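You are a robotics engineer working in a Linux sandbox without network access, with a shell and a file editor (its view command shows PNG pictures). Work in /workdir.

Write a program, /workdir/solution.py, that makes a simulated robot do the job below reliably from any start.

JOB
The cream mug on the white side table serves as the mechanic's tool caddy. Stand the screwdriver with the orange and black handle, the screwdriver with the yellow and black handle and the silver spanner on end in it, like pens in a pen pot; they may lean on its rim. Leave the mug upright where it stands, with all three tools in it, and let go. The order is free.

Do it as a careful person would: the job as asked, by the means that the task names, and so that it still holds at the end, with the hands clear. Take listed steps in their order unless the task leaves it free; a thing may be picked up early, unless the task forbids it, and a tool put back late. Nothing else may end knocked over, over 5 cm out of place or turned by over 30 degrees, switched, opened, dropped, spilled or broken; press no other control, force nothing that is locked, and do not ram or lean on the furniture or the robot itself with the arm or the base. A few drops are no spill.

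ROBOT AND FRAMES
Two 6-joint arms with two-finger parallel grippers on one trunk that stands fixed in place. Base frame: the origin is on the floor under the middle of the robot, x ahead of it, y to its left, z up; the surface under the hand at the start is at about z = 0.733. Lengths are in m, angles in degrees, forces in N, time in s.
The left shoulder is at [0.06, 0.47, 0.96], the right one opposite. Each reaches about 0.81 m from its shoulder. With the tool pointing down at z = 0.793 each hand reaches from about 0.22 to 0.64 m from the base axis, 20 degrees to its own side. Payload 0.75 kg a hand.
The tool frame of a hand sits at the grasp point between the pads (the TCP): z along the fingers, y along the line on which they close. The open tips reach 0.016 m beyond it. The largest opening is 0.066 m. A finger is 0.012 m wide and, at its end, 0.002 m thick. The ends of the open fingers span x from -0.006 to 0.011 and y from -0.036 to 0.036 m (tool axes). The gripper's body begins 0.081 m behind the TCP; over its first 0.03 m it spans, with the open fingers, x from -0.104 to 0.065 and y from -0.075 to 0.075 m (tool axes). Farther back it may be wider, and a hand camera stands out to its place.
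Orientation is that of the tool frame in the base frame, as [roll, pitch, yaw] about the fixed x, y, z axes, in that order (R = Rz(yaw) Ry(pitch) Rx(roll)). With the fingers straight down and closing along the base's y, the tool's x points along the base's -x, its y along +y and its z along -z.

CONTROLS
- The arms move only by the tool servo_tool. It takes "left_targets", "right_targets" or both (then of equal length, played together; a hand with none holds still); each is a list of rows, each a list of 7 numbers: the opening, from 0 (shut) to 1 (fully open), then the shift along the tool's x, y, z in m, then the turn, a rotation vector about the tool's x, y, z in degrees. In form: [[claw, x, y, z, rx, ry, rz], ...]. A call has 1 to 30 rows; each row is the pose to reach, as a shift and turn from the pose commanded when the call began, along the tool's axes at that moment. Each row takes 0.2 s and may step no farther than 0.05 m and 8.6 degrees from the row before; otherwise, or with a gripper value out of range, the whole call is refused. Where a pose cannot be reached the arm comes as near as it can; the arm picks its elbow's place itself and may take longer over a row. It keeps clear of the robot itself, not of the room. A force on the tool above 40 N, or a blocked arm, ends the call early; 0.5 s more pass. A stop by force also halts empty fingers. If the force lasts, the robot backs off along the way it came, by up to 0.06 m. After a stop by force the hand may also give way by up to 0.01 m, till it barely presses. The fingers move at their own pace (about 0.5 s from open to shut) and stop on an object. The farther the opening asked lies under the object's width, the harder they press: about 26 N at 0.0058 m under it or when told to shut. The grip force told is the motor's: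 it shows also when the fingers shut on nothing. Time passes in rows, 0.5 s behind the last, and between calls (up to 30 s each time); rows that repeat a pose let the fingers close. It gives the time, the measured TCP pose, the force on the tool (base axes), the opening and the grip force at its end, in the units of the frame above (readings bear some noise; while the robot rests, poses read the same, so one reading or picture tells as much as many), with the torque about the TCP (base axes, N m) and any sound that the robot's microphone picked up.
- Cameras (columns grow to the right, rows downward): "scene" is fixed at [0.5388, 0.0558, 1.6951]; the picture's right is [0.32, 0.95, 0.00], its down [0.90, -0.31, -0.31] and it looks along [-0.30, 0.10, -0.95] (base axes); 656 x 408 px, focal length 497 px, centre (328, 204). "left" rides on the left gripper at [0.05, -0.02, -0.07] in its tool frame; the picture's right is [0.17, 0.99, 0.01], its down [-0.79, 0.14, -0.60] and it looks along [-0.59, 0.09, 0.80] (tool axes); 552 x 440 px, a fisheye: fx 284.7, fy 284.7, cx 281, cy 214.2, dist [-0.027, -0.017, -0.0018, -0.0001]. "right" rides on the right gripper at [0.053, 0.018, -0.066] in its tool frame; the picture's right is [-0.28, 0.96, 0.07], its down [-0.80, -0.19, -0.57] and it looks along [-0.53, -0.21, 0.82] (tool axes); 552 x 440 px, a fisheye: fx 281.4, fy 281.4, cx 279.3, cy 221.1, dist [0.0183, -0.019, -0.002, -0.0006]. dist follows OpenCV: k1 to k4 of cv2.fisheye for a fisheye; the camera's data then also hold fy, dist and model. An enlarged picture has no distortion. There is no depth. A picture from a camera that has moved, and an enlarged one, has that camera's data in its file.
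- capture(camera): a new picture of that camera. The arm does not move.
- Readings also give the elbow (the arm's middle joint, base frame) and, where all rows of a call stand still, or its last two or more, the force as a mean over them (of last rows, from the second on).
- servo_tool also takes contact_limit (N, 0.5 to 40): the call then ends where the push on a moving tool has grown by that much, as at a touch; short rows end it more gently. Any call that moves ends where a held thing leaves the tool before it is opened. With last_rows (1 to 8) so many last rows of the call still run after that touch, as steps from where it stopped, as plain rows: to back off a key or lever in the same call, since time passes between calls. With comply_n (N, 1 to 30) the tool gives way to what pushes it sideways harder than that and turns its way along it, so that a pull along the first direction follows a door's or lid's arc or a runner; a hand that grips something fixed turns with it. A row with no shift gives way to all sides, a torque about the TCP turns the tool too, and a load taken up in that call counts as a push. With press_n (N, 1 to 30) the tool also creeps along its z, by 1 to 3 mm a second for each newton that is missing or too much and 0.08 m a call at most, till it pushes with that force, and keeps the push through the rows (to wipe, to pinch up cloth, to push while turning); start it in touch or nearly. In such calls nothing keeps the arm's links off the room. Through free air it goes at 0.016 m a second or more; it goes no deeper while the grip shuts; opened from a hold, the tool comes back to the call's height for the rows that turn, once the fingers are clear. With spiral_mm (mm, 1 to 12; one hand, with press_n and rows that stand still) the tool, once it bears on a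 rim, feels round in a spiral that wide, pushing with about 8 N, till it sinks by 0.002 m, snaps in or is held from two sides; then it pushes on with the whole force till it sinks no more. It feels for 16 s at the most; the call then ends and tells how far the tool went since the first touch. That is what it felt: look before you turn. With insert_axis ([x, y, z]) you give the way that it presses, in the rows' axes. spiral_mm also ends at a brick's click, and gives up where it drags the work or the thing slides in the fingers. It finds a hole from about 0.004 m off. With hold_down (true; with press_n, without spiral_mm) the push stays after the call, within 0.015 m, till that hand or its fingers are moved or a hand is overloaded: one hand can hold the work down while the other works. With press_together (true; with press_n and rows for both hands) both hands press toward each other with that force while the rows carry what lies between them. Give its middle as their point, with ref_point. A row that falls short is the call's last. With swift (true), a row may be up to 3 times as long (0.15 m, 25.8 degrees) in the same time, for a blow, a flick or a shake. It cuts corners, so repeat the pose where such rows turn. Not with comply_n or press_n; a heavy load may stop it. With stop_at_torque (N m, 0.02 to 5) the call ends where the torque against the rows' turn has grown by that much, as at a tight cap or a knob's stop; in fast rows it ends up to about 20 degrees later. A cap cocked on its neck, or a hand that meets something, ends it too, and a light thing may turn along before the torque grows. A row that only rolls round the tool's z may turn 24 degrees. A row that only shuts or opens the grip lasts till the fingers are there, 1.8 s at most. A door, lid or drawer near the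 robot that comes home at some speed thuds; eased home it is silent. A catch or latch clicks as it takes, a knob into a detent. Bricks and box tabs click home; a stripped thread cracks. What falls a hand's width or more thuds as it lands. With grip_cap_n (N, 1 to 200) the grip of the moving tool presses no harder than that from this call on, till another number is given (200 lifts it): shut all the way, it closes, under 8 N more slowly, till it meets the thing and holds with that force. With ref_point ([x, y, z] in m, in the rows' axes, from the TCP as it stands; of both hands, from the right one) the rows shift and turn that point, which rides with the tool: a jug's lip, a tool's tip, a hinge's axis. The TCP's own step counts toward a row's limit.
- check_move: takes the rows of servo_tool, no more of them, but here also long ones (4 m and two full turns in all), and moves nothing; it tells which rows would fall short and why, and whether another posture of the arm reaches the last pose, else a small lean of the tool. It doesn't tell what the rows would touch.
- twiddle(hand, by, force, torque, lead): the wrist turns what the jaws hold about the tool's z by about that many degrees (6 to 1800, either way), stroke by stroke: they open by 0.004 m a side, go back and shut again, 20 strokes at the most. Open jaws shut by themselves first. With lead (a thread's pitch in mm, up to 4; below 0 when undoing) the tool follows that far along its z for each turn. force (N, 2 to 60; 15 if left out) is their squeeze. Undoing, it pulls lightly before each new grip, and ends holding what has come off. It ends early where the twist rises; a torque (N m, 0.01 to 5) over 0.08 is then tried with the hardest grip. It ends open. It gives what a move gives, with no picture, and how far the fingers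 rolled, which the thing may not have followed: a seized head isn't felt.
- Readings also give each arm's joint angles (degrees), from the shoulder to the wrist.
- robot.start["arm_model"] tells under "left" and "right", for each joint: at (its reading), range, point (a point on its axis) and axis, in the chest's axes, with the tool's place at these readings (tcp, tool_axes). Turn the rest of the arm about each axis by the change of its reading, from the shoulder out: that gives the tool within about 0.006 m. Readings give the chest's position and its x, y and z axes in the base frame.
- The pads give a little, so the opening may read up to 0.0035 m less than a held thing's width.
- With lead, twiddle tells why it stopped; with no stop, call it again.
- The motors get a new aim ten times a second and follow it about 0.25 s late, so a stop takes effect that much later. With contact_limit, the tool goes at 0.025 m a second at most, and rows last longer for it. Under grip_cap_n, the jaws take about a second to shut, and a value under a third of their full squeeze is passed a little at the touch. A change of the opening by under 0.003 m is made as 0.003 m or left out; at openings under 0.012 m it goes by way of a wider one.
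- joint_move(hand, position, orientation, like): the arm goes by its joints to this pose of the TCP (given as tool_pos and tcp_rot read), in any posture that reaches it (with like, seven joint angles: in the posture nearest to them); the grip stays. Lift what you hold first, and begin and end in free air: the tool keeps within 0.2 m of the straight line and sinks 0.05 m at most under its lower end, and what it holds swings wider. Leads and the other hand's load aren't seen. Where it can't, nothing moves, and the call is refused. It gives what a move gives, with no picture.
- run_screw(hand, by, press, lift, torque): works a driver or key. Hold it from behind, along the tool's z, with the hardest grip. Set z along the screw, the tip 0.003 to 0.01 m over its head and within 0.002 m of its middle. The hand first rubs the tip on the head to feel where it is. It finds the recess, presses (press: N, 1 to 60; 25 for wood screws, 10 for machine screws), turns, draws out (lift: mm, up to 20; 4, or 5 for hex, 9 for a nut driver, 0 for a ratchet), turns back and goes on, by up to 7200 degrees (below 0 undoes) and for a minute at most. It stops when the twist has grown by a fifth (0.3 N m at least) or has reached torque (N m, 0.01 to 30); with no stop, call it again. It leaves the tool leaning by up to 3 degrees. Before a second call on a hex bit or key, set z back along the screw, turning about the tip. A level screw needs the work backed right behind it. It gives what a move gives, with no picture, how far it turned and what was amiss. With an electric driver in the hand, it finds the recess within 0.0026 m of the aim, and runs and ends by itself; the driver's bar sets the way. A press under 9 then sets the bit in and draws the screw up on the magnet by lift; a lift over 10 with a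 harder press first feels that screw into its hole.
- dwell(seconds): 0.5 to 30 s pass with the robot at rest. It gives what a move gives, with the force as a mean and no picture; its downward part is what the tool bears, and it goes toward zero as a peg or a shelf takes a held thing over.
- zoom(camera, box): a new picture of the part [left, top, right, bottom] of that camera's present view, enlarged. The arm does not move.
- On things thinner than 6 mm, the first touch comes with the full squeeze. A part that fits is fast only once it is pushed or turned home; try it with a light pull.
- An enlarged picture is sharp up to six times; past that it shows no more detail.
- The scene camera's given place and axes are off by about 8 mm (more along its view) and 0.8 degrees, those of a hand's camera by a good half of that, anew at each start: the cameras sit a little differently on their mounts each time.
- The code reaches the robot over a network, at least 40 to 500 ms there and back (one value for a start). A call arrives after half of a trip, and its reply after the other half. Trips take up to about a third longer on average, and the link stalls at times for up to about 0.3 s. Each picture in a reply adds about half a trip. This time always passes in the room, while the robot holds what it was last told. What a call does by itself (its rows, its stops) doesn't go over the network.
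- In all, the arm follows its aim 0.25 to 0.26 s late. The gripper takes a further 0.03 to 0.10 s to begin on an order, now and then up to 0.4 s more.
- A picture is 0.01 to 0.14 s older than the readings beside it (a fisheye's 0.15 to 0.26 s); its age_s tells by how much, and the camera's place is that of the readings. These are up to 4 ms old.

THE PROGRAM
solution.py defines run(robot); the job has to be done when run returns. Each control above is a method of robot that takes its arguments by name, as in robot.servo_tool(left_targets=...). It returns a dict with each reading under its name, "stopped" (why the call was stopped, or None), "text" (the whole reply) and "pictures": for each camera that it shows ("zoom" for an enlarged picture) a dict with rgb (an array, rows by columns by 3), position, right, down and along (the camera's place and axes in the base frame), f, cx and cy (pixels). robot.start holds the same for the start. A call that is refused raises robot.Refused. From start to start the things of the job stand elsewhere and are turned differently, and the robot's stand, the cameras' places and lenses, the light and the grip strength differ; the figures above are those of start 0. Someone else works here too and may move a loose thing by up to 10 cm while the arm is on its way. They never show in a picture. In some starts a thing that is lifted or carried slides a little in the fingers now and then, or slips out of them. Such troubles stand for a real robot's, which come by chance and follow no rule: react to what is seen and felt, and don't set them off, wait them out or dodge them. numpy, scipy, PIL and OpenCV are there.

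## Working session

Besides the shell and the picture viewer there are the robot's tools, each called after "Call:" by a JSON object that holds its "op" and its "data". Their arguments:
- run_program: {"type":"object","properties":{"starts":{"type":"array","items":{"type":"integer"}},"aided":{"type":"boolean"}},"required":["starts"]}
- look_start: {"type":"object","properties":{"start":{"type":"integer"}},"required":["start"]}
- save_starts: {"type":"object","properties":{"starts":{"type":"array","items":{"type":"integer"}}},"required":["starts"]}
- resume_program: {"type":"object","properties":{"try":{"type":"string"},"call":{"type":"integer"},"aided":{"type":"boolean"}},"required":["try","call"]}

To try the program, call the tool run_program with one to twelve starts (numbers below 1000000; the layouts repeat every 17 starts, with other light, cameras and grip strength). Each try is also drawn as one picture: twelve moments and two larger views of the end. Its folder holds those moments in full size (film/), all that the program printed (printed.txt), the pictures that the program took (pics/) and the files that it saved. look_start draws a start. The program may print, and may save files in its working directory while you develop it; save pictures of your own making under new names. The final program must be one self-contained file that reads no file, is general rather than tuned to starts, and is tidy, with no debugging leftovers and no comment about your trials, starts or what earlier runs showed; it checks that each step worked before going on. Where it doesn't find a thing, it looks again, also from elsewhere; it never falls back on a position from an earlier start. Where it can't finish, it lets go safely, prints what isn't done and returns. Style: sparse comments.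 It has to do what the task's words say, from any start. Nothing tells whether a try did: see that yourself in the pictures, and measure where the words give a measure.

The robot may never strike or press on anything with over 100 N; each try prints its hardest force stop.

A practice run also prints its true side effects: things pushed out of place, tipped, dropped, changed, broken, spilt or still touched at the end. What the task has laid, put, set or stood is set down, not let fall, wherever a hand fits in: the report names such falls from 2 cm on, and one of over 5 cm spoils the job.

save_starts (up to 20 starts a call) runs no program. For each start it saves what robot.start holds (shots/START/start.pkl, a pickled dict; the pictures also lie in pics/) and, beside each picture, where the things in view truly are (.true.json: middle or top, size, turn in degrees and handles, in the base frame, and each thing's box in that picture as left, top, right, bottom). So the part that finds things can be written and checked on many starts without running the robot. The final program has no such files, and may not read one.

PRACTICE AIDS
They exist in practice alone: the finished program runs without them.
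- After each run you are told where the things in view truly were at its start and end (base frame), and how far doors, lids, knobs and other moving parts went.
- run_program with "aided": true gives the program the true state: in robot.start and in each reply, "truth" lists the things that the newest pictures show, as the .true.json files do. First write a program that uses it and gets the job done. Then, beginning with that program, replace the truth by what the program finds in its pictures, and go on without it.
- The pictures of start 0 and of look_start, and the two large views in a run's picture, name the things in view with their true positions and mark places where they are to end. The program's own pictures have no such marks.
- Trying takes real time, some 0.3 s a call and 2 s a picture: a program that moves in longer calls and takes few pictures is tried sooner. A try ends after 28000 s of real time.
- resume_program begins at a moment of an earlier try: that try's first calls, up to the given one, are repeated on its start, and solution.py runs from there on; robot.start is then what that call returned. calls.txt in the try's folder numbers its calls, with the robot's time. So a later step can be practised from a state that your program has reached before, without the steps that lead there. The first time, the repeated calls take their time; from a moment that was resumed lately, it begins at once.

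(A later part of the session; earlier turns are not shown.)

View /workdir/tmp/scenes0.png

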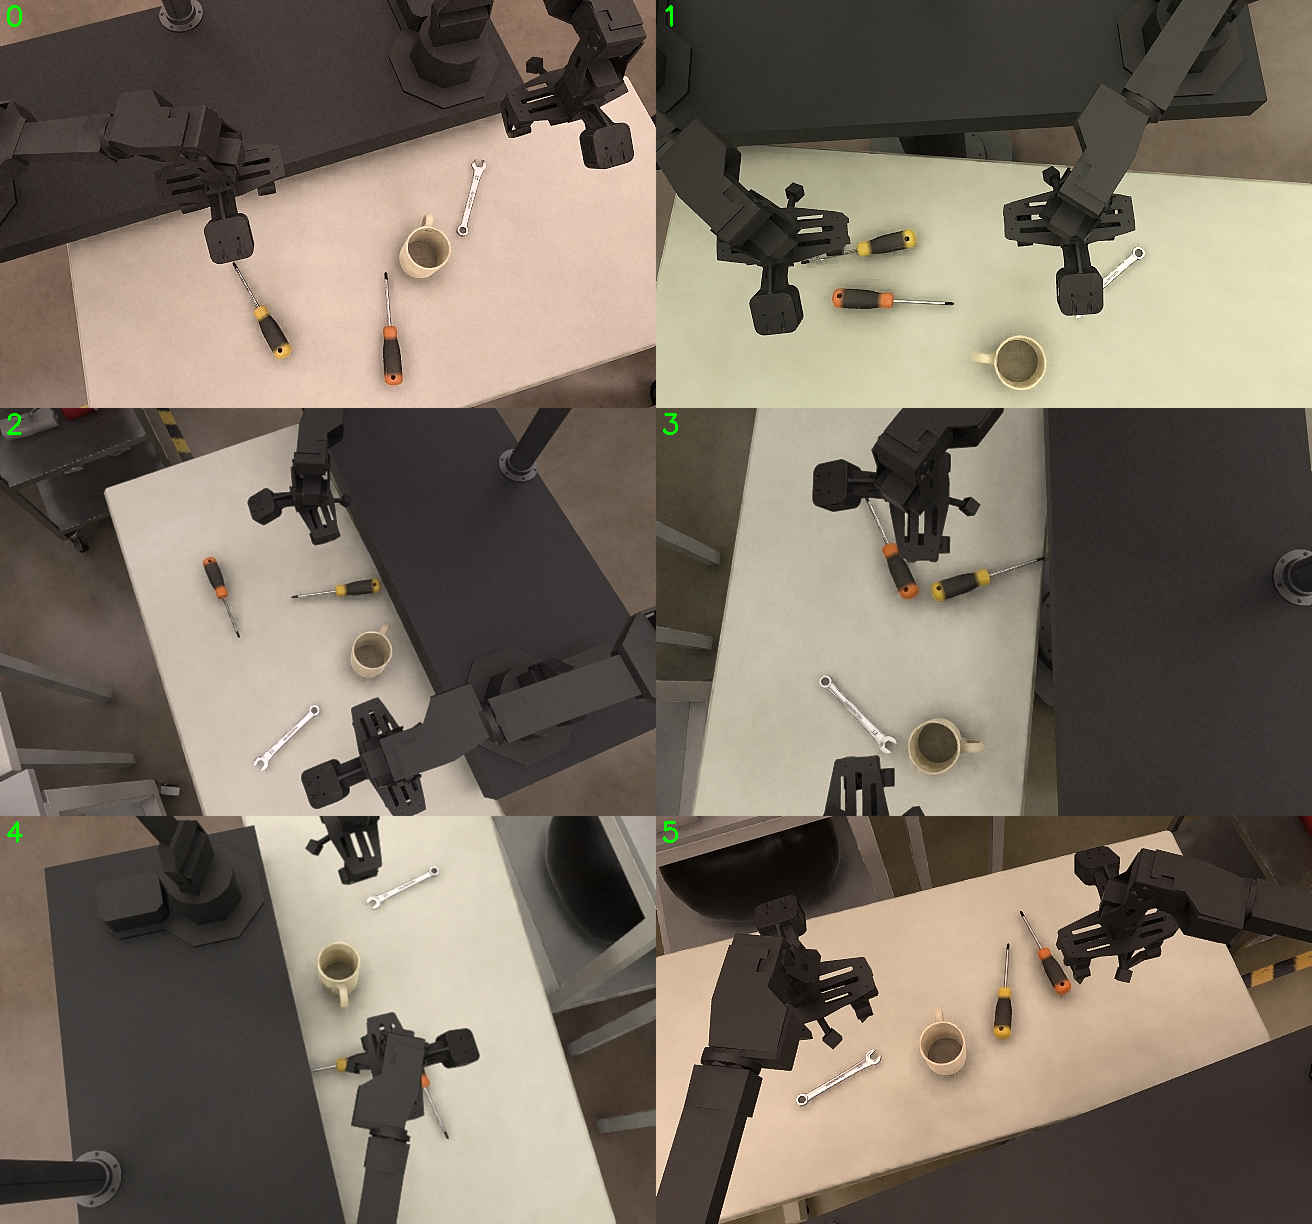

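View /workdir/tmp/scenes1.png

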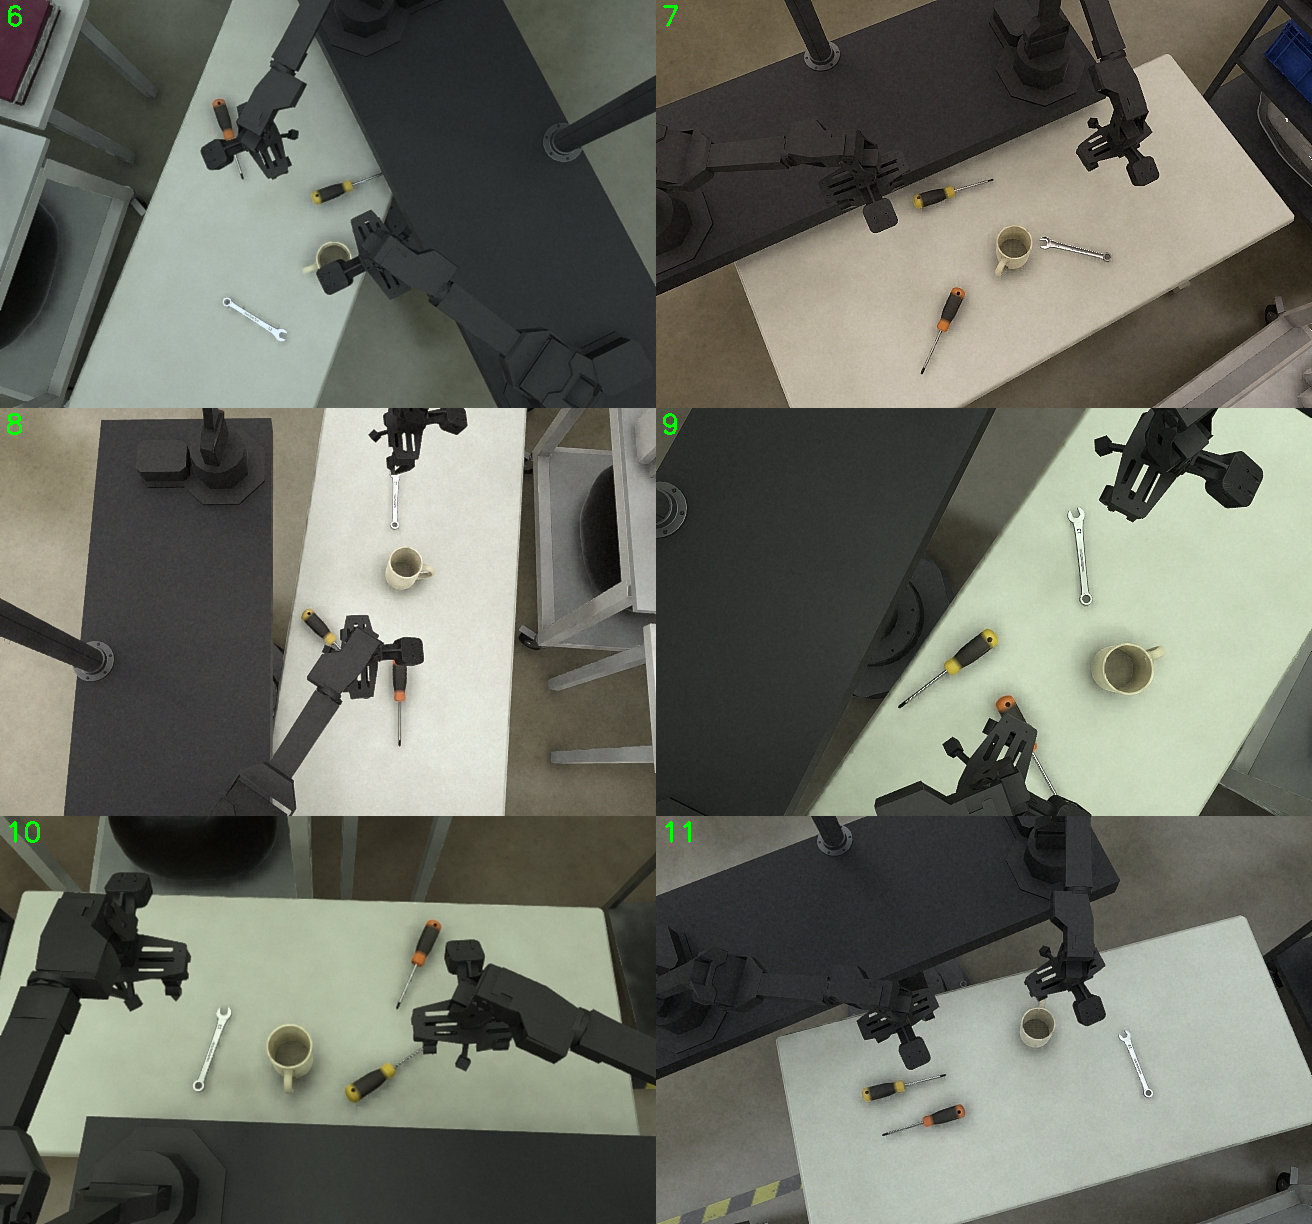

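View /workdir/tmp/scenes2.png

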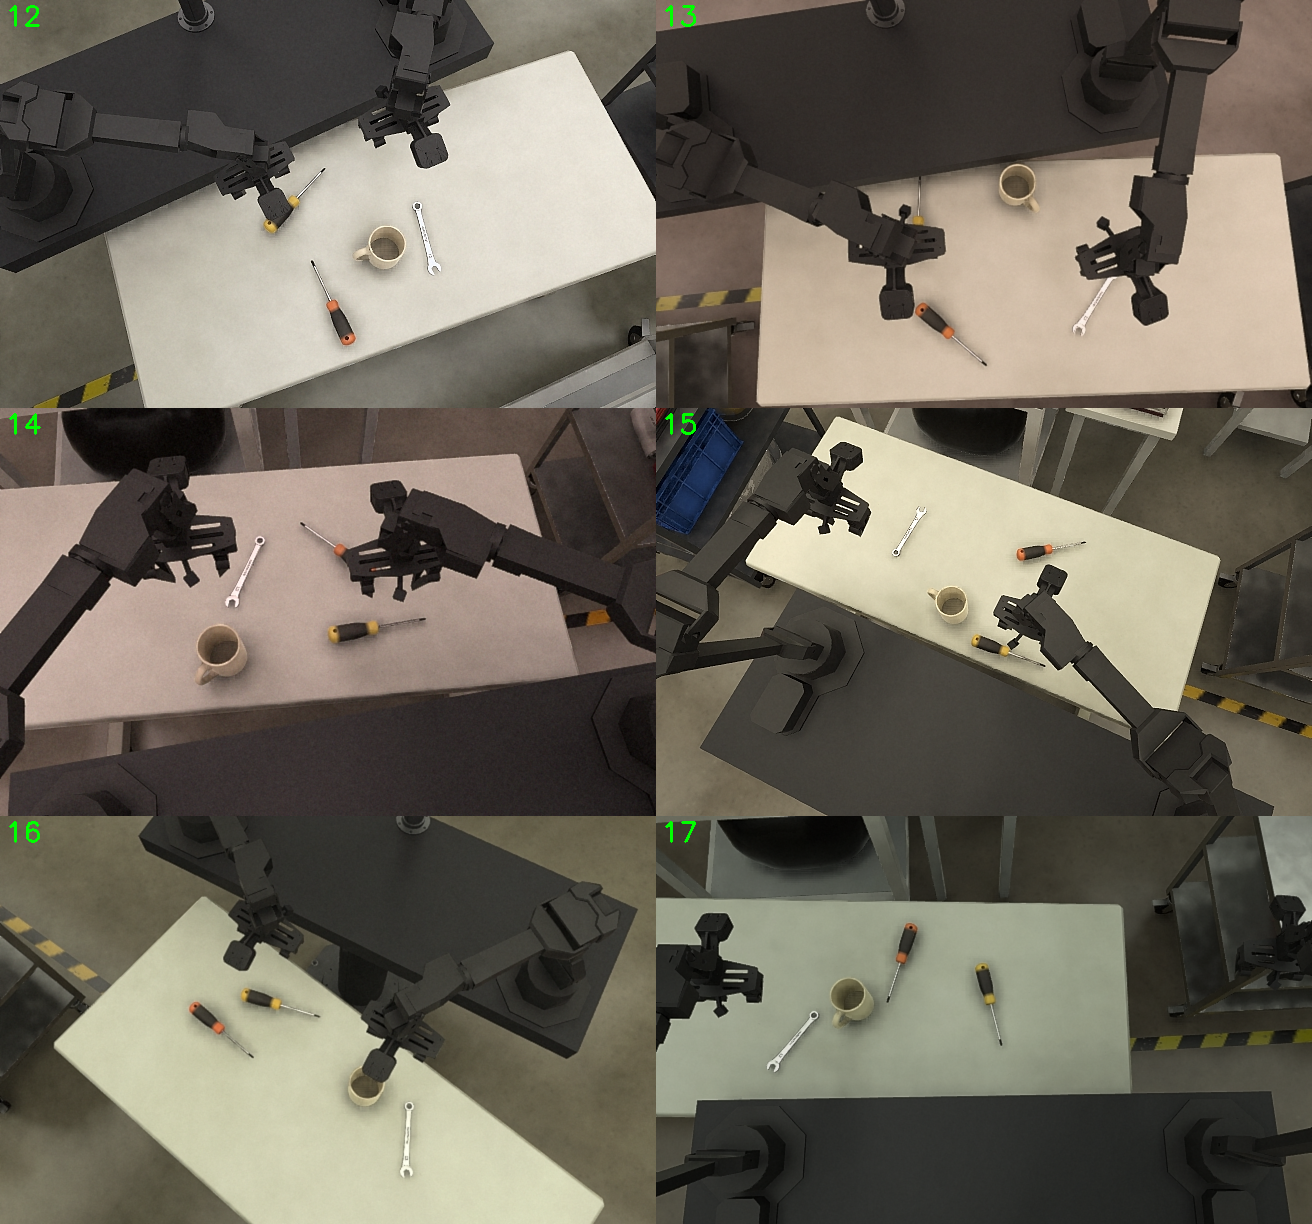

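```bash
cd /workdir; python3 -c "
import pickle, json, numpy as np
for i in range(20):
    s=pickle.load(open(f'shots/{i}/start.pkl','rb'))
    print('---',i,'L',s['left_tool_pos'],s['left_tcp_rot'],'R',s['right_tool_pos'],s['right_tcp_rot'],'chest',s['chest position'], 'sh',s['arm_model']['left']['point'][1],s['arm_model']['right']['point'][1], 'cam', s['pictures']['scene']['position'], s['pictures']['scene']['f'])
    seen={}
    for c in ['scene','left','right']:
        for t in json.load(open(f'shots/{i}/pics/000_{c}.true.json'))['things']:
            k=(t['name'],tuple(t.get('centre',t.get('top'))))
            seen.setdefault(k,[t,[]])[1].append(c[0])
    for k,(t,cs) in seen.items():
        print('  ',t['name'],t.get('centre',t.get('top')),t['size'],t['yaw'],t.get('tilt'),t.get('foot_top_z'),t.get('handles'),''.join(cs))
"
```

```text
--- 0 L [0.3214, 0.4487, 1.0463] [179.8, -0.4, 180.0] R [0.2901, 0.0116, 1.0353] [-179.1, -0.4, -180.0] chest [-0.0001, 0.0, 0.9598] sh [0.06, 0.47, 0.0] [0.06, -0.47, 0.0] cam [0.5388 0.0558 1.6951] 497.3
   cross screwdriver [0.399, -0.02, 0.749] [0.204, 0.034, 0.031] -167.0 0 [0.733, 0.764] [[0.454, -0.006, 0.748]] slr
   rod pot [0.405, 0.3, 0.74] [0.051, 0.051] 152.0 None None None slr
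   cross screwdriver [0.506, 0.2, 0.749] [0.204, 0.034, 0.031] 164.0 0 [0.733, 0.764] [[0.561, 0.184, 0.748]] slr
   spanner [0.319, 0.448, 0.737] [0.174, 0.03, 0.009] 143.0 1 [0.732, 0.743] [[0.319, 0.449, 0.737]] slr
   mug [0.389, 0.308, 0.781] [0.116, 0.078, 0.095] 152.0 0 [0.733, 0.828] [[0.342, 0.333, 0.789]] slr
--- 1 L [0.4025, 0.2078, 0.9763] [179.6, -0.7, 180.0] R [0.3994, -0.1235, 0.964] [-179.3, -0.5, -180.0] chest [-0.0, 0.0001, 0.9601] sh [0.06, 0.47, 0.0] [0.06, -0.47, 0.0] cam [0.5416 0.0898 1.6936] 556.9
   cross screwdriver [0.371, -0.106, 0.747] [0.204, 0.034, 0.031] -81.0 0 [0.732, 0.762] [[0.362, -0.05, 0.747]] slr
   rod pot [0.573, 0.155, 0.739] [0.051, 0.051] -100.0 None None None slr
   cross screwdriver [0.462, -0.047, 0.747] [0.204, 0.034, 0.031] 84.0 0 [0.732, 0.762] [[0.456, -0.103, 0.747]] slr
   spanner [0.452, 0.319, 0.735] [0.174, 0.03, 0.009] -53.0 1 [0.73, 0.741] [[0.452, 0.318, 0.735]] slr
   mug [0.57, 0.137, 0.779] [0.116, 0.078, 0.095] -100.0 0 [0.732, 0.827] [[0.561, 0.084, 0.787]] slr
--- 2 L [0.3516, 0.458, 0.9765] [-180.0, -0.7, 179.9] R [0.2877, 0.0265, 0.9154] [-179.0, -0.4, -179.9] chest [-0.0001, 0.0001, 0.9602] sh [0.06, 0.47, 0.0] [0.06, -0.47, 0.0] cam [0.4383 0.4338 1.6699] 436.7
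   cross screwdriver [0.277, 0.099, 0.741] [0.204, 0.034, 0.031] -14.0 0 [0.725, 0.756] [[0.223, 0.112, 0.74]] slr
   rod pot [0.27, 0.273, 0.732] [0.051, 0.051] -141.0 None None None slr
   cross screwdriver [0.52, 0.021, 0.741] [0.204, 0.034, 0.031] 93.0 0 [0.725, 0.756] [[0.522, -0.036, 0.74]] slr
   spanner [0.488, 0.36, 0.729] [0.174, 0.03, 0.009] 23.0 1 [0.724, 0.735] [[0.488, 0.359, 0.729]] slr
   mug [0.256, 0.261, 0.773] [0.116, 0.078, 0.095] -141.0 0 [0.725, 0.82] [[0.214, 0.228, 0.781]] slr
--- 3 L [0.412, 0.3021, 1.0319] [179.6, -0.5, -180.0] R [0.3488, -0.0546, 1.0062] [-179.2, -0.5, -180.0] chest [-0.0, -0.0001, 0.9599] sh [0.06, 0.47, 0.0] [0.06, -0.47, 0.0] cam [0.2827 0.1587 1.7158] 560.5
   cross screwdriver [0.278, -0.031, 0.754] [0.204, 0.034, 0.031] -162.0 0 [0.739, 0.77] [[0.331, -0.014, 0.754]] slr
   rod pot [0.368, 0.247, 0.746] [0.051, 0.051] 177.0 None None None slr
   cross screwdriver [0.452, -0.088, 0.754] [0.204, 0.034, 0.031] -66.0 0 [0.739, 0.77] [[0.428, -0.036, 0.754]] slr
   spanner [0.503, 0.198, 0.743] [0.174, 0.03, 0.009] 135.0 1 [0.737, 0.748] [[0.503, 0.199, 0.743]] slr
   mug [0.35, 0.248, 0.786] [0.116, 0.078, 0.095] 177.0 0 [0.739, 0.834] [[0.296, 0.251, 0.794]] slr
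--- 4 L [0.2979, 0.3548, 1.0393] [179.7, -0.6, 179.9] R [0.2872, 0.036, 0.9281] [-179.2, -0.3, -179.9] chest [0.0, -0.0001, 0.96] sh [0.06, 0.47, 0.0] [0.06, -0.47, 0.0] cam [ 0.184  -0.0718  1.7206] 521.5
   cross screwdriver [0.226, 0.106, 0.752] [0.204, 0.034, 0.031] 178.0 0 [0.737, 0.768] [[0.282, 0.104, 0.752]] slr
   rod pot [0.273, 0.28, 0.744] [0.051, 0.051] -95.0 None None None slr
   cross screwdriver [0.379, 0.027, 0.752] [0.204, 0.034, 0.031] -80.0 0 [0.737, 0.768] [[0.37, 0.083, 0.752]] slr
   spanner [0.455, 0.448, 0.741] [0.174, 0.03, 0.009] -165.0 1 [0.735, 0.746] [[0.454, 0.449, 0.741]] slr
   mug [0.271, 0.262, 0.784] [0.116, 0.078, 0.095] -95.0 0 [0.737, 0.832] [[0.267, 0.209, 0.792]] slr
--- 5 L [0.3871, 0.3084, 1.0418] [179.6, -0.5, 180.0] R [0.348, -0.0642, 0.9968] [-179.3, -0.4, -180.0] chest [-0.0001, -0.0001, 0.9602] sh [0.06, 0.47, 0.0] [0.06, -0.47, 0.0] cam [0.1342 0.194  1.6516] 496.9
   cross screwdriver [0.458, 0.028, 0.741] [0.204, 0.034, 0.031] -25.0 0 [0.726, 0.756] [[0.407, 0.052, 0.741]] slr
   rod pot [0.373, 0.181, 0.733] [0.051, 0.051] -12.0 None None None slr
   cross screwdriver [0.51, -0.072, 0.741] [0.204, 0.034, 0.031] 4.0 0 [0.726, 0.756] [[0.453, -0.076, 0.741]] slr
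   spanner [0.404, 0.383, 0.729] [0.174, 0.03, 0.009] -77.0 1 [0.724, 0.735] [[0.403, 0.382, 0.729]] slr
   mug [0.391, 0.177, 0.773] [0.116, 0.078, 0.095] -12.0 0 [0.726, 0.821] [[0.443, 0.167, 0.781]] slr
--- 6 L [0.2864, 0.0422, 1.0381] [179.4, -0.5, 179.9] R [0.3877, -0.2403, 0.9685] [-179.6, -0.5, -179.9] chest [-0.0, -0.0, 0.9601] sh [0.06, 0.47, 0.0] [0.06, -0.47, 0.0] cam [0.3662 0.0233 2.0782] 560.5
   cross screwdriver [0.25, -0.127, 0.749] [0.204, 0.034, 0.031] 175.0 0 [0.733, 0.764] [[0.306, -0.132, 0.748]] slr
   rod pot [0.366, 0.015, 0.74] [0.051, 0.051] -4.0 None None None slr
   cross screwdriver [0.468, -0.353, 0.749] [0.204, 0.034, 0.031] 83.0 0 [0.733, 0.764] [[0.462, -0.409, 0.748]] slr
   spanner [0.594, 0.06, 0.737] [0.174, 0.03, 0.009] 124.0 1 [0.731, 0.742] [[0.594, 0.061, 0.737]] slr
   mug [0.384, 0.014, 0.781] [0.116, 0.078, 0.095] -4.0 0 [0.733, 0.828] [[0.438, 0.01, 0.789]] slr
--- 7 L [0.3755, 0.4378, 0.9411] [180.0, -0.7, 180.0] R [0.2888, -0.025, 1.0459] [-179.2, -0.4, -180.0] chest [-0.0001, -0.0001, 0.9602] sh [0.06, 0.47, 0.0] [0.06, -0.47, 0.0] cam [ 0.7193 -0.0147  2.0137] 560.5
   cross screwdriver [0.225, 0.154, 0.742] [0.204, 0.034, 0.031] 83.0 0 [0.727, 0.758] [[0.219, 0.098, 0.742]] slr
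   rod pot [0.427, 0.211, 0.734] [0.051, 0.051] -57.0 None None None slr
   cross screwdriver [0.518, -0.014, 0.742] [0.204, 0.034, 0.031] -50.0 0 [0.727, 0.758] [[0.481, 0.029, 0.742]] slr
   spanner [0.485, 0.348, 0.731] [0.174, 0.03, 0.009] -130.0 1 [0.725, 0.736] [[0.484, 0.348, 0.731]] slr
   mug [0.436, 0.196, 0.774] [0.116, 0.078, 0.095] -57.0 0 [0.727, 0.822] [[0.466, 0.151, 0.782]] slr
--- 8 L [0.4447, 0.3683, 1.0446] [179.9, -0.6, 179.9] R [0.3511, -0.0432, 0.9665] [-179.3, -0.5, -179.9] chest [0.0, 0.0, 0.9602] sh [0.06, 0.47, 0.0] [0.06, -0.47, 0.0] cam [ 0.2776 -0.228   2.0493] 560.5
   cross screwdriver [0.32, 0.052, 0.746] [0.204, 0.034, 0.031] -47.0 0 [0.731, 0.762] [[0.282, 0.093, 0.746]] slr
   rod pot [0.49, 0.22, 0.738] [0.051, 0.051] -11.0 None None None slr
   cross screwdriver [0.469, -0.092, 0.746] [0.204, 0.034, 0.031] -93.0 0 [0.731, 0.762] [[0.472, -0.035, 0.746]] slr
   spanner [0.488, 0.429, 0.735] [0.174, 0.03, 0.009] 86.0 1 [0.729, 0.74] [[0.489, 0.43, 0.735]] slr
   mug [0.508, 0.217, 0.778] [0.116, 0.078, 0.095] -11.0 0 [0.731, 0.826] [[0.56, 0.206, 0.786]] slr
--- 9 L [0.4111, 0.2952, 0.987] [179.6, -0.6, -180.0] R [0.4024, -0.1118, 0.9507] [-179.4, -0.5, 180.0] chest [-0.0, -0.0, 0.96] sh [0.06, 0.47, 0.0] [0.06, -0.47, 0.0] cam [ 0.3335 -0.0181  1.6621] 544.8
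   cross screwdriver [0.296, -0.032, 0.744] [0.204, 0.034, 0.031] -117.0 0 [0.729, 0.76] [[0.321, 0.018, 0.744]] slr
   rod pot [0.549, 0.093, 0.736] [0.051, 0.051] 51.0 None None None slr
   cross screwdriver [0.481, -0.091, 0.744] [0.204, 0.034, 0.031] -35.0 0 [0.729, 0.76] [[0.435, -0.058, 0.744]] slr
   spanner [0.418, 0.246, 0.733] [0.174, 0.03, 0.009] 121.0 1 [0.727, 0.738] [[0.418, 0.247, 0.733]] slr
   mug [0.56, 0.107, 0.776] [0.116, 0.078, 0.095] 51.0 0 [0.729, 0.824] [[0.594, 0.149, 0.784]] slr
--- 10 L [0.3359, 0.4695, 0.99] [180.0, -0.6, -180.0] R [0.2875, 0.0322, 0.9169] [-179.1, -0.4, -179.9] chest [0.0001, -0.0, 0.9599] sh [0.06, 0.47, 0.0] [0.06, -0.47, 0.0] cam [0.0756 0.2025 1.6476] 493.2
   cross screwdriver [0.297, 0.096, 0.742] [0.204, 0.034, 0.031] -55.0 0 [0.727, 0.758] [[0.264, 0.142, 0.742]] slr
   rod pot [0.309, 0.283, 0.734] [0.051, 0.051] 180.0 None None None slr
   cross screwdriver [0.509, 0.047, 0.742] [0.204, 0.034, 0.031] 157.0 0 [0.727, 0.758] [[0.561, 0.025, 0.742]] slr
   spanner [0.325, 0.439, 0.731] [0.174, 0.03, 0.009] -12.0 1 [0.725, 0.736] [[0.326, 0.438, 0.731]] slr
   mug [0.291, 0.284, 0.774] [0.116, 0.078, 0.095] 180.0 0 [0.727, 0.822] [[0.238, 0.284, 0.782]] slr
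--- 11 L [0.3984, 0.3034, 0.999] [179.8, -0.6, -180.0] R [0.3538, -0.0096, 0.9953] [-179.2, -0.5, -179.9] chest [0.0, 0.0002, 0.96] sh [0.06, 0.47, 0.0] [0.06, -0.47, 0.0] cam [0.6615 0.0418 2.099 ] 560.5
   cross screwdriver [0.417, -0.072, 0.745] [0.204, 0.034, 0.031] 82.0 0 [0.73, 0.761] [[0.409, -0.128, 0.745]] slr
   rod pot [0.423, 0.27, 0.737] [0.051, 0.051] 144.0 None None None slr
   cross screwdriver [0.517, -0.065, 0.745] [0.204, 0.034, 0.031] -96.0 0 [0.73, 0.761] [[0.523, -0.008, 0.745]] slr
   spanner [0.591, 0.462, 0.734] [0.174, 0.03, 0.009] 175.0 1 [0.728, 0.739] [[0.59, 0.463, 0.734]] slr
   mug [0.408, 0.28, 0.777] [0.116, 0.078, 0.095] 144.0 0 [0.73, 0.825] [[0.365, 0.312, 0.785]] slr
--- 12 L [0.3592, 0.2152, 1.0576] [179.5, -0.5, 180.0] R [0.286, -0.0432, 0.927] [-179.4, -0.3, -180.0] chest [0.0001, -0.0001, 0.96] sh [0.06, 0.47, 0.0] [0.06, -0.47, 0.0] cam [ 0.6832 -0.0795  1.9824] 560.5
   cross screwdriver [0.288, 0.026, 0.75] [0.204, 0.034, 0.031] 113.0 0 [0.735, 0.765] [[0.31, -0.026, 0.75]] slr
   rod pot [0.492, 0.148, 0.742] [0.051, 0.051] -100.0 None None None slr
   cross screwdriver [0.537, -0.01, 0.75] [0.204, 0.034, 0.031] 179.0 0 [0.735, 0.765] [[0.593, -0.011, 0.75]] slr
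   spanner [0.504, 0.251, 0.738] [0.174, 0.03, 0.009] -14.0 1 [0.733, 0.744] [[0.504, 0.25, 0.738]] slr
   mug [0.489, 0.13, 0.782] [0.116, 0.078, 0.095] -100.0 0 [0.735, 0.83] [[0.479, 0.077, 0.79]] slr
--- 13 L [0.4189, 0.3414, 0.9718] [179.8, -0.6, -180.0] R [0.354, -0.01, 0.9906] [-179.2, -0.5, 180.0] chest [0.0, 0.0, 0.9601] sh [0.06, 0.47, 0.0] [0.06, -0.47, 0.0] cam [0.4158 0.1141 1.7642] 437.6
   cross screwdriver [0.266, -0.005, 0.756] [0.204, 0.034, 0.031] 170.0 0 [0.741, 0.772] [[0.321, -0.015, 0.756]] slr
   rod pot [0.24, 0.229, 0.748] [0.051, 0.051] 29.0 None None None slr
   cross screwdriver [0.546, 0.031, 0.756] [0.204, 0.034, 0.031] 41.0 0 [0.741, 0.772] [[0.503, -0.006, 0.756]] slr
   spanner [0.528, 0.366, 0.745] [0.174, 0.03, 0.009] -43.0 1 [0.739, 0.75] [[0.528, 0.365, 0.745]] slr
   mug [0.255, 0.237, 0.788] [0.116, 0.078, 0.095] 29.0 0 [0.741, 0.836] [[0.302, 0.263, 0.796]] slr
--- 14 L [0.4013, 0.2418, 1.0121] [179.5, -0.6, 179.9] R [0.3493, -0.0551, 0.9579] [-179.3, -0.4, -179.9] chest [0.0001, -0.0001, 0.9599] sh [0.06, 0.47, 0.0] [0.06, -0.47, 0.0] cam [0.084  0.0973 1.6437] 468.6
   cross screwdriver [0.349, -0.056, 0.755] [0.204, 0.034, 0.031] -88.0 0 [0.74, 0.771] [[0.347, 0.0, 0.755]] slr
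   rod pot [0.338, 0.249, 0.747] [0.051, 0.051] 137.0 None None None slr
   cross screwdriver [0.539, -0.004, 0.755] [0.204, 0.034, 0.031] 41.0 0 [0.74, 0.771] [[0.497, -0.041, 0.755]] slr
   spanner [0.518, 0.192, 0.744] [0.174, 0.03, 0.009] 151.0 1 [0.738, 0.749] [[0.518, 0.193, 0.744]] slr
   mug [0.325, 0.261, 0.787] [0.116, 0.078, 0.095] 137.0 0 [0.74, 0.835] [[0.285, 0.297, 0.795]] slr
--- 15 L [0.3259, 0.4763, 1.0056] [179.9, -0.4, -179.9] R [0.2868, 0.0344, 0.932] [-179.2, -0.4, -179.9] chest [-0.0, 0.0001, 0.96] sh [0.06, 0.47, 0.0] [0.06, -0.47, 0.0] cam [0.1137 0.0535 1.7066] 373.7
   cross screwdriver [0.259, 0.054, 0.757] [0.204, 0.034, 0.031] -85.0 0 [0.742, 0.773] [[0.255, 0.11, 0.757]] slr
   rod pot [0.305, 0.235, 0.749] [0.051, 0.051] 83.0 None None None slr
   cross screwdriver [0.58, 0.061, 0.757] [0.204, 0.034, 0.031] -52.0 0 [0.742, 0.773] [[0.545, 0.105, 0.757]] slr
   spanner [0.464, 0.455, 0.746] [0.174, 0.03, 0.009] -2.0 1 [0.74, 0.751] [[0.465, 0.454, 0.746]] slr
   mug [0.307, 0.253, 0.789] [0.116, 0.078, 0.095] 83.0 0 [0.742, 0.837] [[0.313, 0.306, 0.797]] slr
--- 16 L [0.4113, 0.2409, 1.0199] [179.5, -0.6, 179.9] R [0.343, -0.0877, 1.003] [-179.4, -0.4, -180.0] chest [-0.0, 0.0002, 0.9599] sh [0.06, 0.47, 0.0] [0.06, -0.47, 0.0] cam [0.739  0.2535 2.0563] 560.5
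   cross screwdriver [0.379, -0.066, 0.756] [0.204, 0.034, 0.031] 103.0 0 [0.74, 0.771] [[0.392, -0.121, 0.755]] slr
   rod pot [0.468, 0.214, 0.747] [0.051, 0.051] -177.0 None None None slr
   cross screwdriver [0.507, -0.157, 0.756] [0.204, 0.034, 0.031] 79.0 0 [0.74, 0.771] [[0.496, -0.213, 0.755]] slr
   spanner [0.522, 0.356, 0.744] [0.174, 0.03, 0.009] 24.0 1 [0.739, 0.75] [[0.523, 0.355, 0.744]] slr
   mug [0.45, 0.214, 0.788] [0.116, 0.078, 0.095] -177.0 0 [0.74, 0.835] [[0.397, 0.211, 0.796]] slr
--- 17 L [0.3622, 0.4609, 0.9759] [179.9, -0.4, 179.9] R [0.4095, -0.5582, 0.9153] [179.5, -2.0, 180.0] chest [-0.0002, 0.0001, 0.9602] sh [0.06, 0.47, 0.0] [0.06, -0.47, 0.0] cam [ 0.0938 -0.0079  1.8704] 487.8
   cross screwdriver [0.399, -0.02, 0.749] [0.204, 0.034, 0.031] -167.0 0 [0.733, 0.764] [[0.454, -0.006, 0.748]] slr
   rod pot [0.405, 0.3, 0.74] [0.051, 0.051] 152.0 None None None slr
   cross screwdriver [0.506, 0.2, 0.749] [0.204, 0.034, 0.031] 164.0 0 [0.733, 0.764] [[0.561, 0.184, 0.748]] slr
   spanner [0.319, 0.448, 0.737] [0.174, 0.03, 0.009] 143.0 1 [0.732, 0.743] [[0.319, 0.449, 0.737]] slr
   mug [0.389, 0.308, 0.781] [0.116, 0.078, 0.095] 152.0 0 [0.733, 0.828] [[0.342, 0.333, 0.789]] slr
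--- 18 L [0.3405, 0.2426, 1.0519] [179.7, -0.5, 179.9] R [0.3476, -0.0683, 1.0035] [-179.2, -0.5, -180.0] chest [0.0001, -0.0001, 0.96] sh [0.06, 0.47, 0.0] [0.06, -0.47, 0.0] cam [0.6569 0.2293 1.6473] 430.9
   cross screwdriver [0.371, -0.106, 0.747] [0.204, 0.034, 0.031] -81.0 0 [0.732, 0.762] [[0.362, -0.051, 0.747]] slr
   rod pot [0.574, 0.154, 0.739] [0.051, 0.051] -100.0 None None None slr
   cross screwdriver [0.462, -0.047, 0.747] [0.204, 0.034, 0.031] 84.0 0 [0.732, 0.762] [[0.456, -0.103, 0.747]] slr
   spanner [0.452, 0.319, 0.735] [0.174, 0.03, 0.009] -53.0 1 [0.73, 0.741] [[0.452, 0.318, 0.735]] slr
   mug [0.57, 0.137, 0.779] [0.116, 0.078, 0.095] -100.0 0 [0.732, 0.827] [[0.561, 0.084, 0.787]] slr
--- 19 L [0.3619, 0.3406, 0.9464] [179.8, -0.6, 179.9] R [0.2886, 0.001, 0.916] [-179.0, -0.4, -179.9] chest [0.0, -0.0001, 0.9599] sh [0.06, 0.47, 0.0] [0.06, -0.47, 0.0] cam [ 0.5458 -0.0327  1.6914] 484.6
   cross screwdriver [0.277, 0.099, 0.741] [0.204, 0.034, 0.031] -14.0 0 [0.725, 0.756] [[0.223, 0.112, 0.74]] slr
   rod pot [0.27, 0.273, 0.732] [0.051, 0.051] -141.0 None None None slr
   cross screwdriver [0.52, 0.021, 0.741] [0.204, 0.034, 0.031] 93.0 0 [0.725, 0.756] [[0.522, -0.036, 0.74]] slr
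   spanner [0.488, 0.36, 0.729] [0.174, 0.03, 0.009] 23.0 1 [0.724, 0.735] [[0.489, 0.359, 0.729]] slr
   mug [0.256, 0.261, 0.773] [0.116, 0.078, 0.095] -141.0 0 [0.725, 0.82] [[0.214, 0.228, 0.781]] slr
```

```bash
cd /workdir; python3 -c "
import pickle, numpy as np, cv2
from scipy.spatial.transform import Rotation as Rot
np.set_printoptions(precision=3,suppress=True,linewidth=200)
def fk(q,s):
    q=np.radians(q)
    Rz=lambda a:Rot.from_euler('z',a).as_matrix(); Ry=lambda a:Rot.from_euler('y',a).as_matrix()
    A=Rz(s*q[0]); p=np.array([0.06,-s*0.47,0.96])+A@Ry(q[1])@[0.05955,0,0.3]
    B=A@Ry(q[1]+q[3]); p=p+B@[0,0,0.3]
    R=B@Rz(s*q[4])@Ry(q[5])@Rz(s*q[6])
    return p+R@[0,0,0.1997],R
ims=[]
for i in range(20):
    s=pickle.load(open(f'shots/{i}/start.pkl','rb'))
    for h,sg in (('left',-1),('right',1)):
        p=np.array(s[h+'_tool_pos']);R=Rot.from_euler('xyz',s[h+'_tcp_rot'],degrees=True).as_matrix()
        c=s['pictures'][h]
        pf,Rf=fk(s[h+'_joint angles'],sg)
        print(i,h[0],R.T@(c['position']-p),R.T@c['along'],R.T@c['right'],c['f'],c['rgb'].shape[:2],c.get('model'),'fk',(pf-p)*1000,np.degrees(Rot.from_matrix(Rf.T@R).magnitude()).round(2),s[h+'_width'])
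        if i in (1,2,3,6,9,14): ims.append(cv2.resize(c['rgb'],(414,330)))
g=np.vstack([np.hstack(ims[4*r:4*r+4]) for r in range(3)])
cv2.imwrite('tmp/hands.png',g[...,::-1])
"
```

```text
0 l [ 0.051 -0.02  -0.069] [-0.594  0.089  0.8  ] [0.166 0.986 0.014] 284.7 (440, 552) fisheye fk [-0.063  0.163 -0.003] 0.11 0.0659
0 r [ 0.054  0.018 -0.067] [-0.533 -0.215  0.818] [-0.276  0.959  0.072] 281.4 (440, 552) fisheye fk [-0.435 -0.098  0.237] 0.1 0.0659
1 l [ 0.056 -0.017 -0.07 ] [-0.49   0.195  0.85 ] [ 0.345  0.939 -0.016] 274.4 (440, 552) fisheye fk [-0.032 -0.069  0.013] 0.08 0.0659
1 r [ 0.049  0.014 -0.068] [-0.544 -0.192  0.817] [-0.286  0.958  0.035] 303.6 (440, 552) fisheye fk [ 0.077 -0.333  0.408] 0.06 0.0659
2 l [ 0.05  -0.01  -0.069] [-0.56   0.187  0.807] [ 0.211  0.974 -0.078] 277.8 (440, 552) fisheye fk [ 0.128 -0.227 -0.153] 0.03 0.066
2 r [ 0.054  0.011 -0.071] [-0.575 -0.218  0.788] [-0.299  0.953  0.046] 292.8 (440, 552) fisheye fk [-0.371  0.03  -0.157] 0.11 0.066
3 l [ 0.046 -0.011 -0.065] [-0.504  0.193  0.842] [ 0.23   0.969 -0.084] 291.6 (440, 552) fisheye fk [-0.109 -0.312 -0.137] 0.14 0.0659
3 r [ 0.051  0.017 -0.071] [-0.544 -0.214  0.811] [-0.369  0.93  -0.002] 289.9 (440, 552) fisheye fk [0.065 0.222 0.47 ] 0.12 0.0659
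4 l [ 0.05  -0.018 -0.065] [-0.521  0.122  0.845] [0.268 0.963 0.026] 290.6 (440, 552) fisheye fk [-0.079  0.233  0.048] 0.03 0.066
4 r [ 0.049  0.007 -0.067] [-0.563 -0.096  0.821] [-0.146  0.989  0.016] 288.8 (440, 552) fisheye fk [ 0.142 -0.141 -0.495] 0.07 0.066
5 l [ 0.052 -0.017 -0.065] [-0.641  0.14   0.754] [0.275 0.96  0.055] 268.4 (440, 552) fisheye fk [0.114 0.269 0.103] 0.05 0.066
5 r [ 0.052  0.014 -0.068] [-0.622 -0.174  0.764] [-0.223  0.974  0.04 ] 270.9 (440, 552) fisheye fk [0.438 0.072 0.014] 0.08 0.066
6 l [ 0.047 -0.015 -0.068] [-0.567  0.176  0.805] [ 0.214  0.975 -0.062] 305.9 (440, 552) fisheye fk [0.263 0.039 0.087] 0.06 0.0659
6 r [ 0.055  0.01  -0.068] [-0.533 -0.135  0.835] [-0.264  0.964 -0.012] 276.2 (440, 552) fisheye fk [0.137 0.295 0.009] 0.15 0.0659
7 l [ 0.052 -0.011 -0.069] [-0.568  0.099  0.817] [ 0.158  0.987 -0.01 ] 267.9 (440, 552) fisheye fk [0.088 0.378 0.145] 0.05 0.0659
7 r [ 0.05  0.02 -0.07] [-0.623 -0.155  0.767] [-0.23   0.973  0.01 ] 291.5 (440, 552) fisheye fk [-0.556 -0.143 -0.047] 0.19 0.0659
8 l [ 0.052 -0.01  -0.068] [-0.517  0.132  0.846] [ 0.208  0.978 -0.025] 281.5 (440, 552) fisheye fk [-0.066  0.433 -0.029] 0.1 0.0661
8 r [ 0.055  0.012 -0.067] [-0.514 -0.191  0.837] [-0.262  0.963  0.059] 266.4 (440, 552) fisheye fk [-0.023 -0.097 -0.239] 0.04 0.0661
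9 l [ 0.053 -0.017 -0.065] [-0.542  0.088  0.836] [0.216 0.976 0.038] 282.2 (440, 552) fisheye fk [-0.141  0.201  0.075] 0.15 0.066
9 r [ 0.046  0.017 -0.067] [-0.588 -0.146  0.795] [-0.263  0.964 -0.018] 275.2 (440, 552) fisheye fk [-0.235 -0.145 -0.706] 0.16 0.066
10 l [ 0.051 -0.019 -0.065] [-0.581  0.133  0.803] [ 0.201  0.979 -0.017] 282.0 (440, 552) fisheye fk [0.192 0.018 0.303] 0.1 0.066
10 r [ 0.055  0.017 -0.07 ] [-0.614 -0.226  0.756] [-0.245  0.965  0.09 ] 263.4 (440, 552) fisheye fk [-0.162 -0.193  0.003] 0.11 0.066
11 l [ 0.046 -0.019 -0.066] [-0.611  0.101  0.785] [0.195 0.98  0.026] 285.3 (440, 552) fisheye fk [-0.327 -0.135 -0.563] 0.19 0.066
11 r [ 0.047  0.01  -0.066] [-0.591 -0.153  0.792] [-0.215  0.976  0.028] 287.8 (440, 552) fisheye fk [-0.362  0.206 -0.215] 0.11 0.066
12 l [ 0.053 -0.014 -0.068] [-0.613  0.133  0.779] [0.267 0.963 0.046] 284.7 (440, 552) fisheye fk [-0.187  0.32   0.194] 0.06 0.0659
12 r [ 0.047  0.017 -0.067] [-0.605 -0.165  0.779] [-0.24   0.971  0.018] 274.0 (440, 552) fisheye fk [ 0.059  0.152 -0.129] 0.1 0.0659
13 l [ 0.05  -0.013 -0.07 ] [-0.594  0.184  0.783] [ 0.284  0.959 -0.01 ] 279.9 (440, 552) fisheye fk [-0.246 -0.175  0.357] 0.13 0.066
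13 r [ 0.052  0.011 -0.066] [-0.562 -0.132  0.817] [-0.268  0.963 -0.028] 262.2 (440, 552) fisheye fk [ 0.122 -0.095  0.409] 0.11 0.066
14 l [ 0.053 -0.01  -0.069] [-0.574  0.151  0.805] [ 0.221  0.975 -0.025] 288.0 (440, 552) fisheye fk [-0.29  -0.086 -0.328] 0.15 0.066
14 r [ 0.053  0.013 -0.071] [-0.574 -0.196  0.795] [-0.234  0.97   0.07 ] 285.7 (440, 552) fisheye fk [0.245 0.153 0.33 ] 0.07 0.066
15 l [ 0.053 -0.008 -0.068] [-0.602  0.224  0.766] [0.369 0.929 0.018] 291.8 (440, 552) fisheye fk [-0.149  0.073  0.113] 0.16 0.066
15 r [ 0.054  0.016 -0.067] [-0.599 -0.159  0.785] [-0.228  0.973  0.024] 288.6 (440, 552) fisheye fk [-0.383  0.251  0.466] 0.12 0.066
16 l [ 0.052 -0.008 -0.066] [-0.591  0.143  0.794] [0.289 0.956 0.044] 260.8 (440, 552) fisheye fk [0.386 0.254 0.015] 0.03 0.0661
16 r [ 0.05   0.014 -0.068] [-0.643 -0.108  0.758] [-0.144  0.989  0.019] 288.7 (440, 552) fisheye fk [-0.062  0.069  0.16 ] 0.04 0.0661
17 l [ 0.058 -0.013 -0.07 ] [-0.569  0.097  0.817] [0.188 0.982 0.015] 285.7 (440, 552) fisheye fk [-0.242 -0.056  0.061] 0.13 0.066
17 r [ 0.054  0.011 -0.072] [-0.598 -0.212  0.773] [-0.218  0.971  0.097] 276.0 (440, 552) fisheye fk [-0.215 -0.183 -0.038] 0.14 0.066
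18 l [ 0.049 -0.014 -0.064] [-0.603  0.187  0.775] [0.348 0.936 0.045] 267.2 (440, 552) fisheye fk [-0.282  0.035  0.438] 0.13 0.066
18 r [ 0.05   0.014 -0.066] [-0.578 -0.121  0.807] [-0.193  0.981  0.01 ] 258.9 (440, 552) fisheye fk [-0.103 -0.129  0.292] 0.13 0.066
19 l [ 0.043 -0.014 -0.064] [-0.622  0.131  0.772] [ 0.161  0.986 -0.037] 290.4 (440, 552) fisheye fk [0.138 0.218 0.198] 0.09 0.0659
19 r [ 0.054  0.013 -0.066] [-0.609 -0.221  0.762] [-0.297  0.954  0.039] 280.7 (440, 552) fisheye fk [ 0.127  0.045 -0.494] 0.08 0.0659
```

View /workdir/tmp/hands.png

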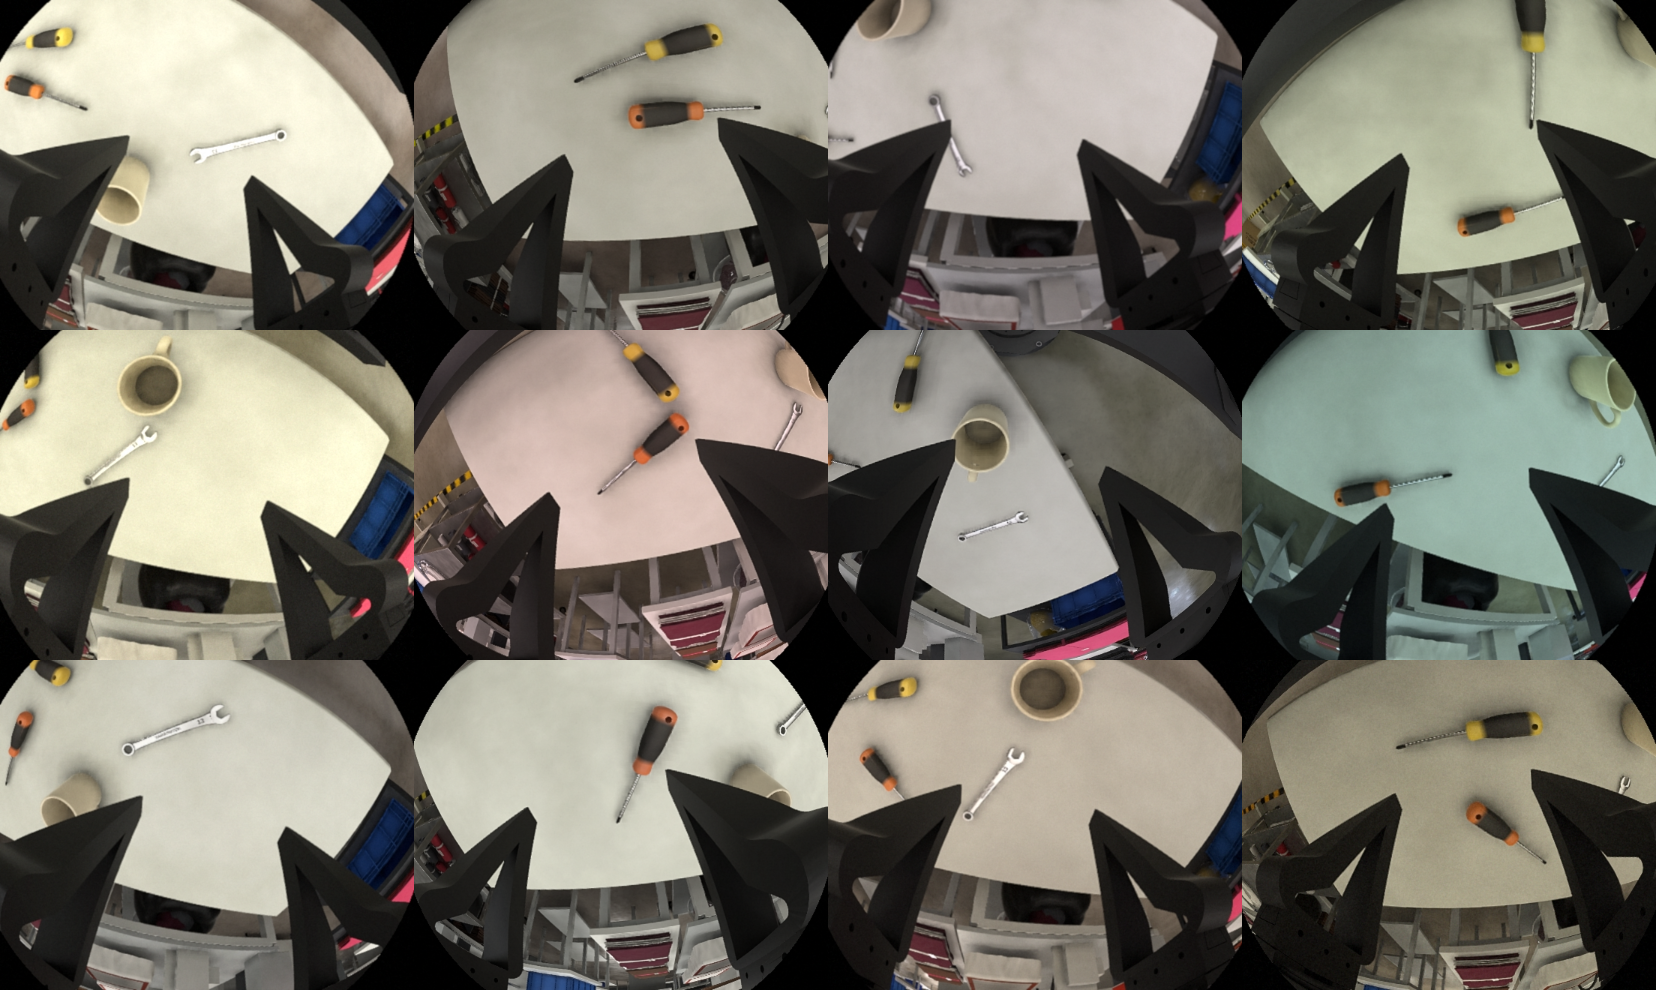

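```bash
cd /workdir; cat > solution.py <<'EOF'
import numpy as np, pickle, cv2
from scipy.spatial.transform import Rotation as Rot
SG={'left':-1,'right':1}
Rz=lambda a:Rot.from_euler('z',a).as_matrix(); Ry=lambda a:Rot.from_euler('y',a).as_matrix()
def fk(q,s):
    q=np.radians(q)
    A=Rz(s*q[0]); p=np.array([0.06,-s*0.47,0.96])+A@Ry(q[1])@[0.05955,0,0.3]
    B=A@Ry(q[1]+q[3]); p=p+B@[0,0,0.3]
    R=B@Rz(s*q[4])@Ry(q[5])@Rz(s*q[6])
    return p+R@[0,0,0.1997],R
def proj(c,P):
    d=np.asarray(P)-c['position']
    return np.array([c['cx']+c['f']*(d@c['right'])/(d@c['along']),c['cy']+c['f']*(d@c['down'])/(d@c['along'])])
def run(robot):
    log=[]
    def jm(h,q):
        p,R=fk(q,SG[h])
        try:
            r=robot.joint_move(hand=h,position=p.tolist(),orientation=Rot.from_matrix(R).as_euler('xyz',degrees=True).tolist(),like=list(q))
            print('JM',h,q,p.round(4),'->',r['clock'],r[h+'_tool_pos'],r[h+'_joint angles'],r[h+'_wrist_force'],r['stopped'])
            return r
        except robot.Refused as e:
            print('refused',h,q,e)
    def zoom(cam,c,half):
        r=robot.zoom(camera=cam,box=[int(c[0]-half),int(c[1]-half),int(c[0]+half),int(c[1]+half)])
        log.append(r); z=r['pictures']['zoom']; print('zoom',r.get('clock'),z['rgb'].shape,{k:v for k,v in z.items() if k!='rgb'})
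        return r
    sc=robot.start['pictures']['scene']
    print(robot.start.get('truth'))
    r=robot.capture(camera='left'); print(r['text'], r.keys())
    r=zoom('left',(280,150),140); print(r['text'], r.keys())
    jm('right',[0,-30,0,100,0,100,0])
    r=jm('left',[-40,-30,0,100,0,100,0]); print(r['text'])
    log.append(robot.capture(camera='scene'))
    for P in ([0.399,-0.02,0.749],[0.506,0.2,0.749],[0.319,0.448,0.737],[0.389,0.308,0.781]):
        zoom('scene',proj(sc,P),60)
    for q in ([60,-30,0,140,0,-20,0],[60,-30,0,140,0,-20,90],[60,-30,0,140,0,-20,-90]):
        r=jm('left',q)
        p,R=fk(q,-1)
        zoom('scene',proj(sc,p-R[:,2]*0.09),110)
    r=robot.servo_tool(left_targets=[[0.5,0,0,0.01,0,0,0]]*3); print(r['text'],r['pictures'].keys())
    r=robot.check_move(left_targets=[[1,0,0,0.1*k,0,0,0] for k in range(1,6)]); print(r['text'], r.keys())
    jm('left',[60,-30,0,120,0,90,60])
    r=robot.check_move(left_targets=[[1,0,0,0.03*k,0,0,0] for k in range(1,12)]); print(r['text'], r.keys())
    pickle.dump(log,open('log.pkl','wb'))
EOF
```

```text
(no output)
```

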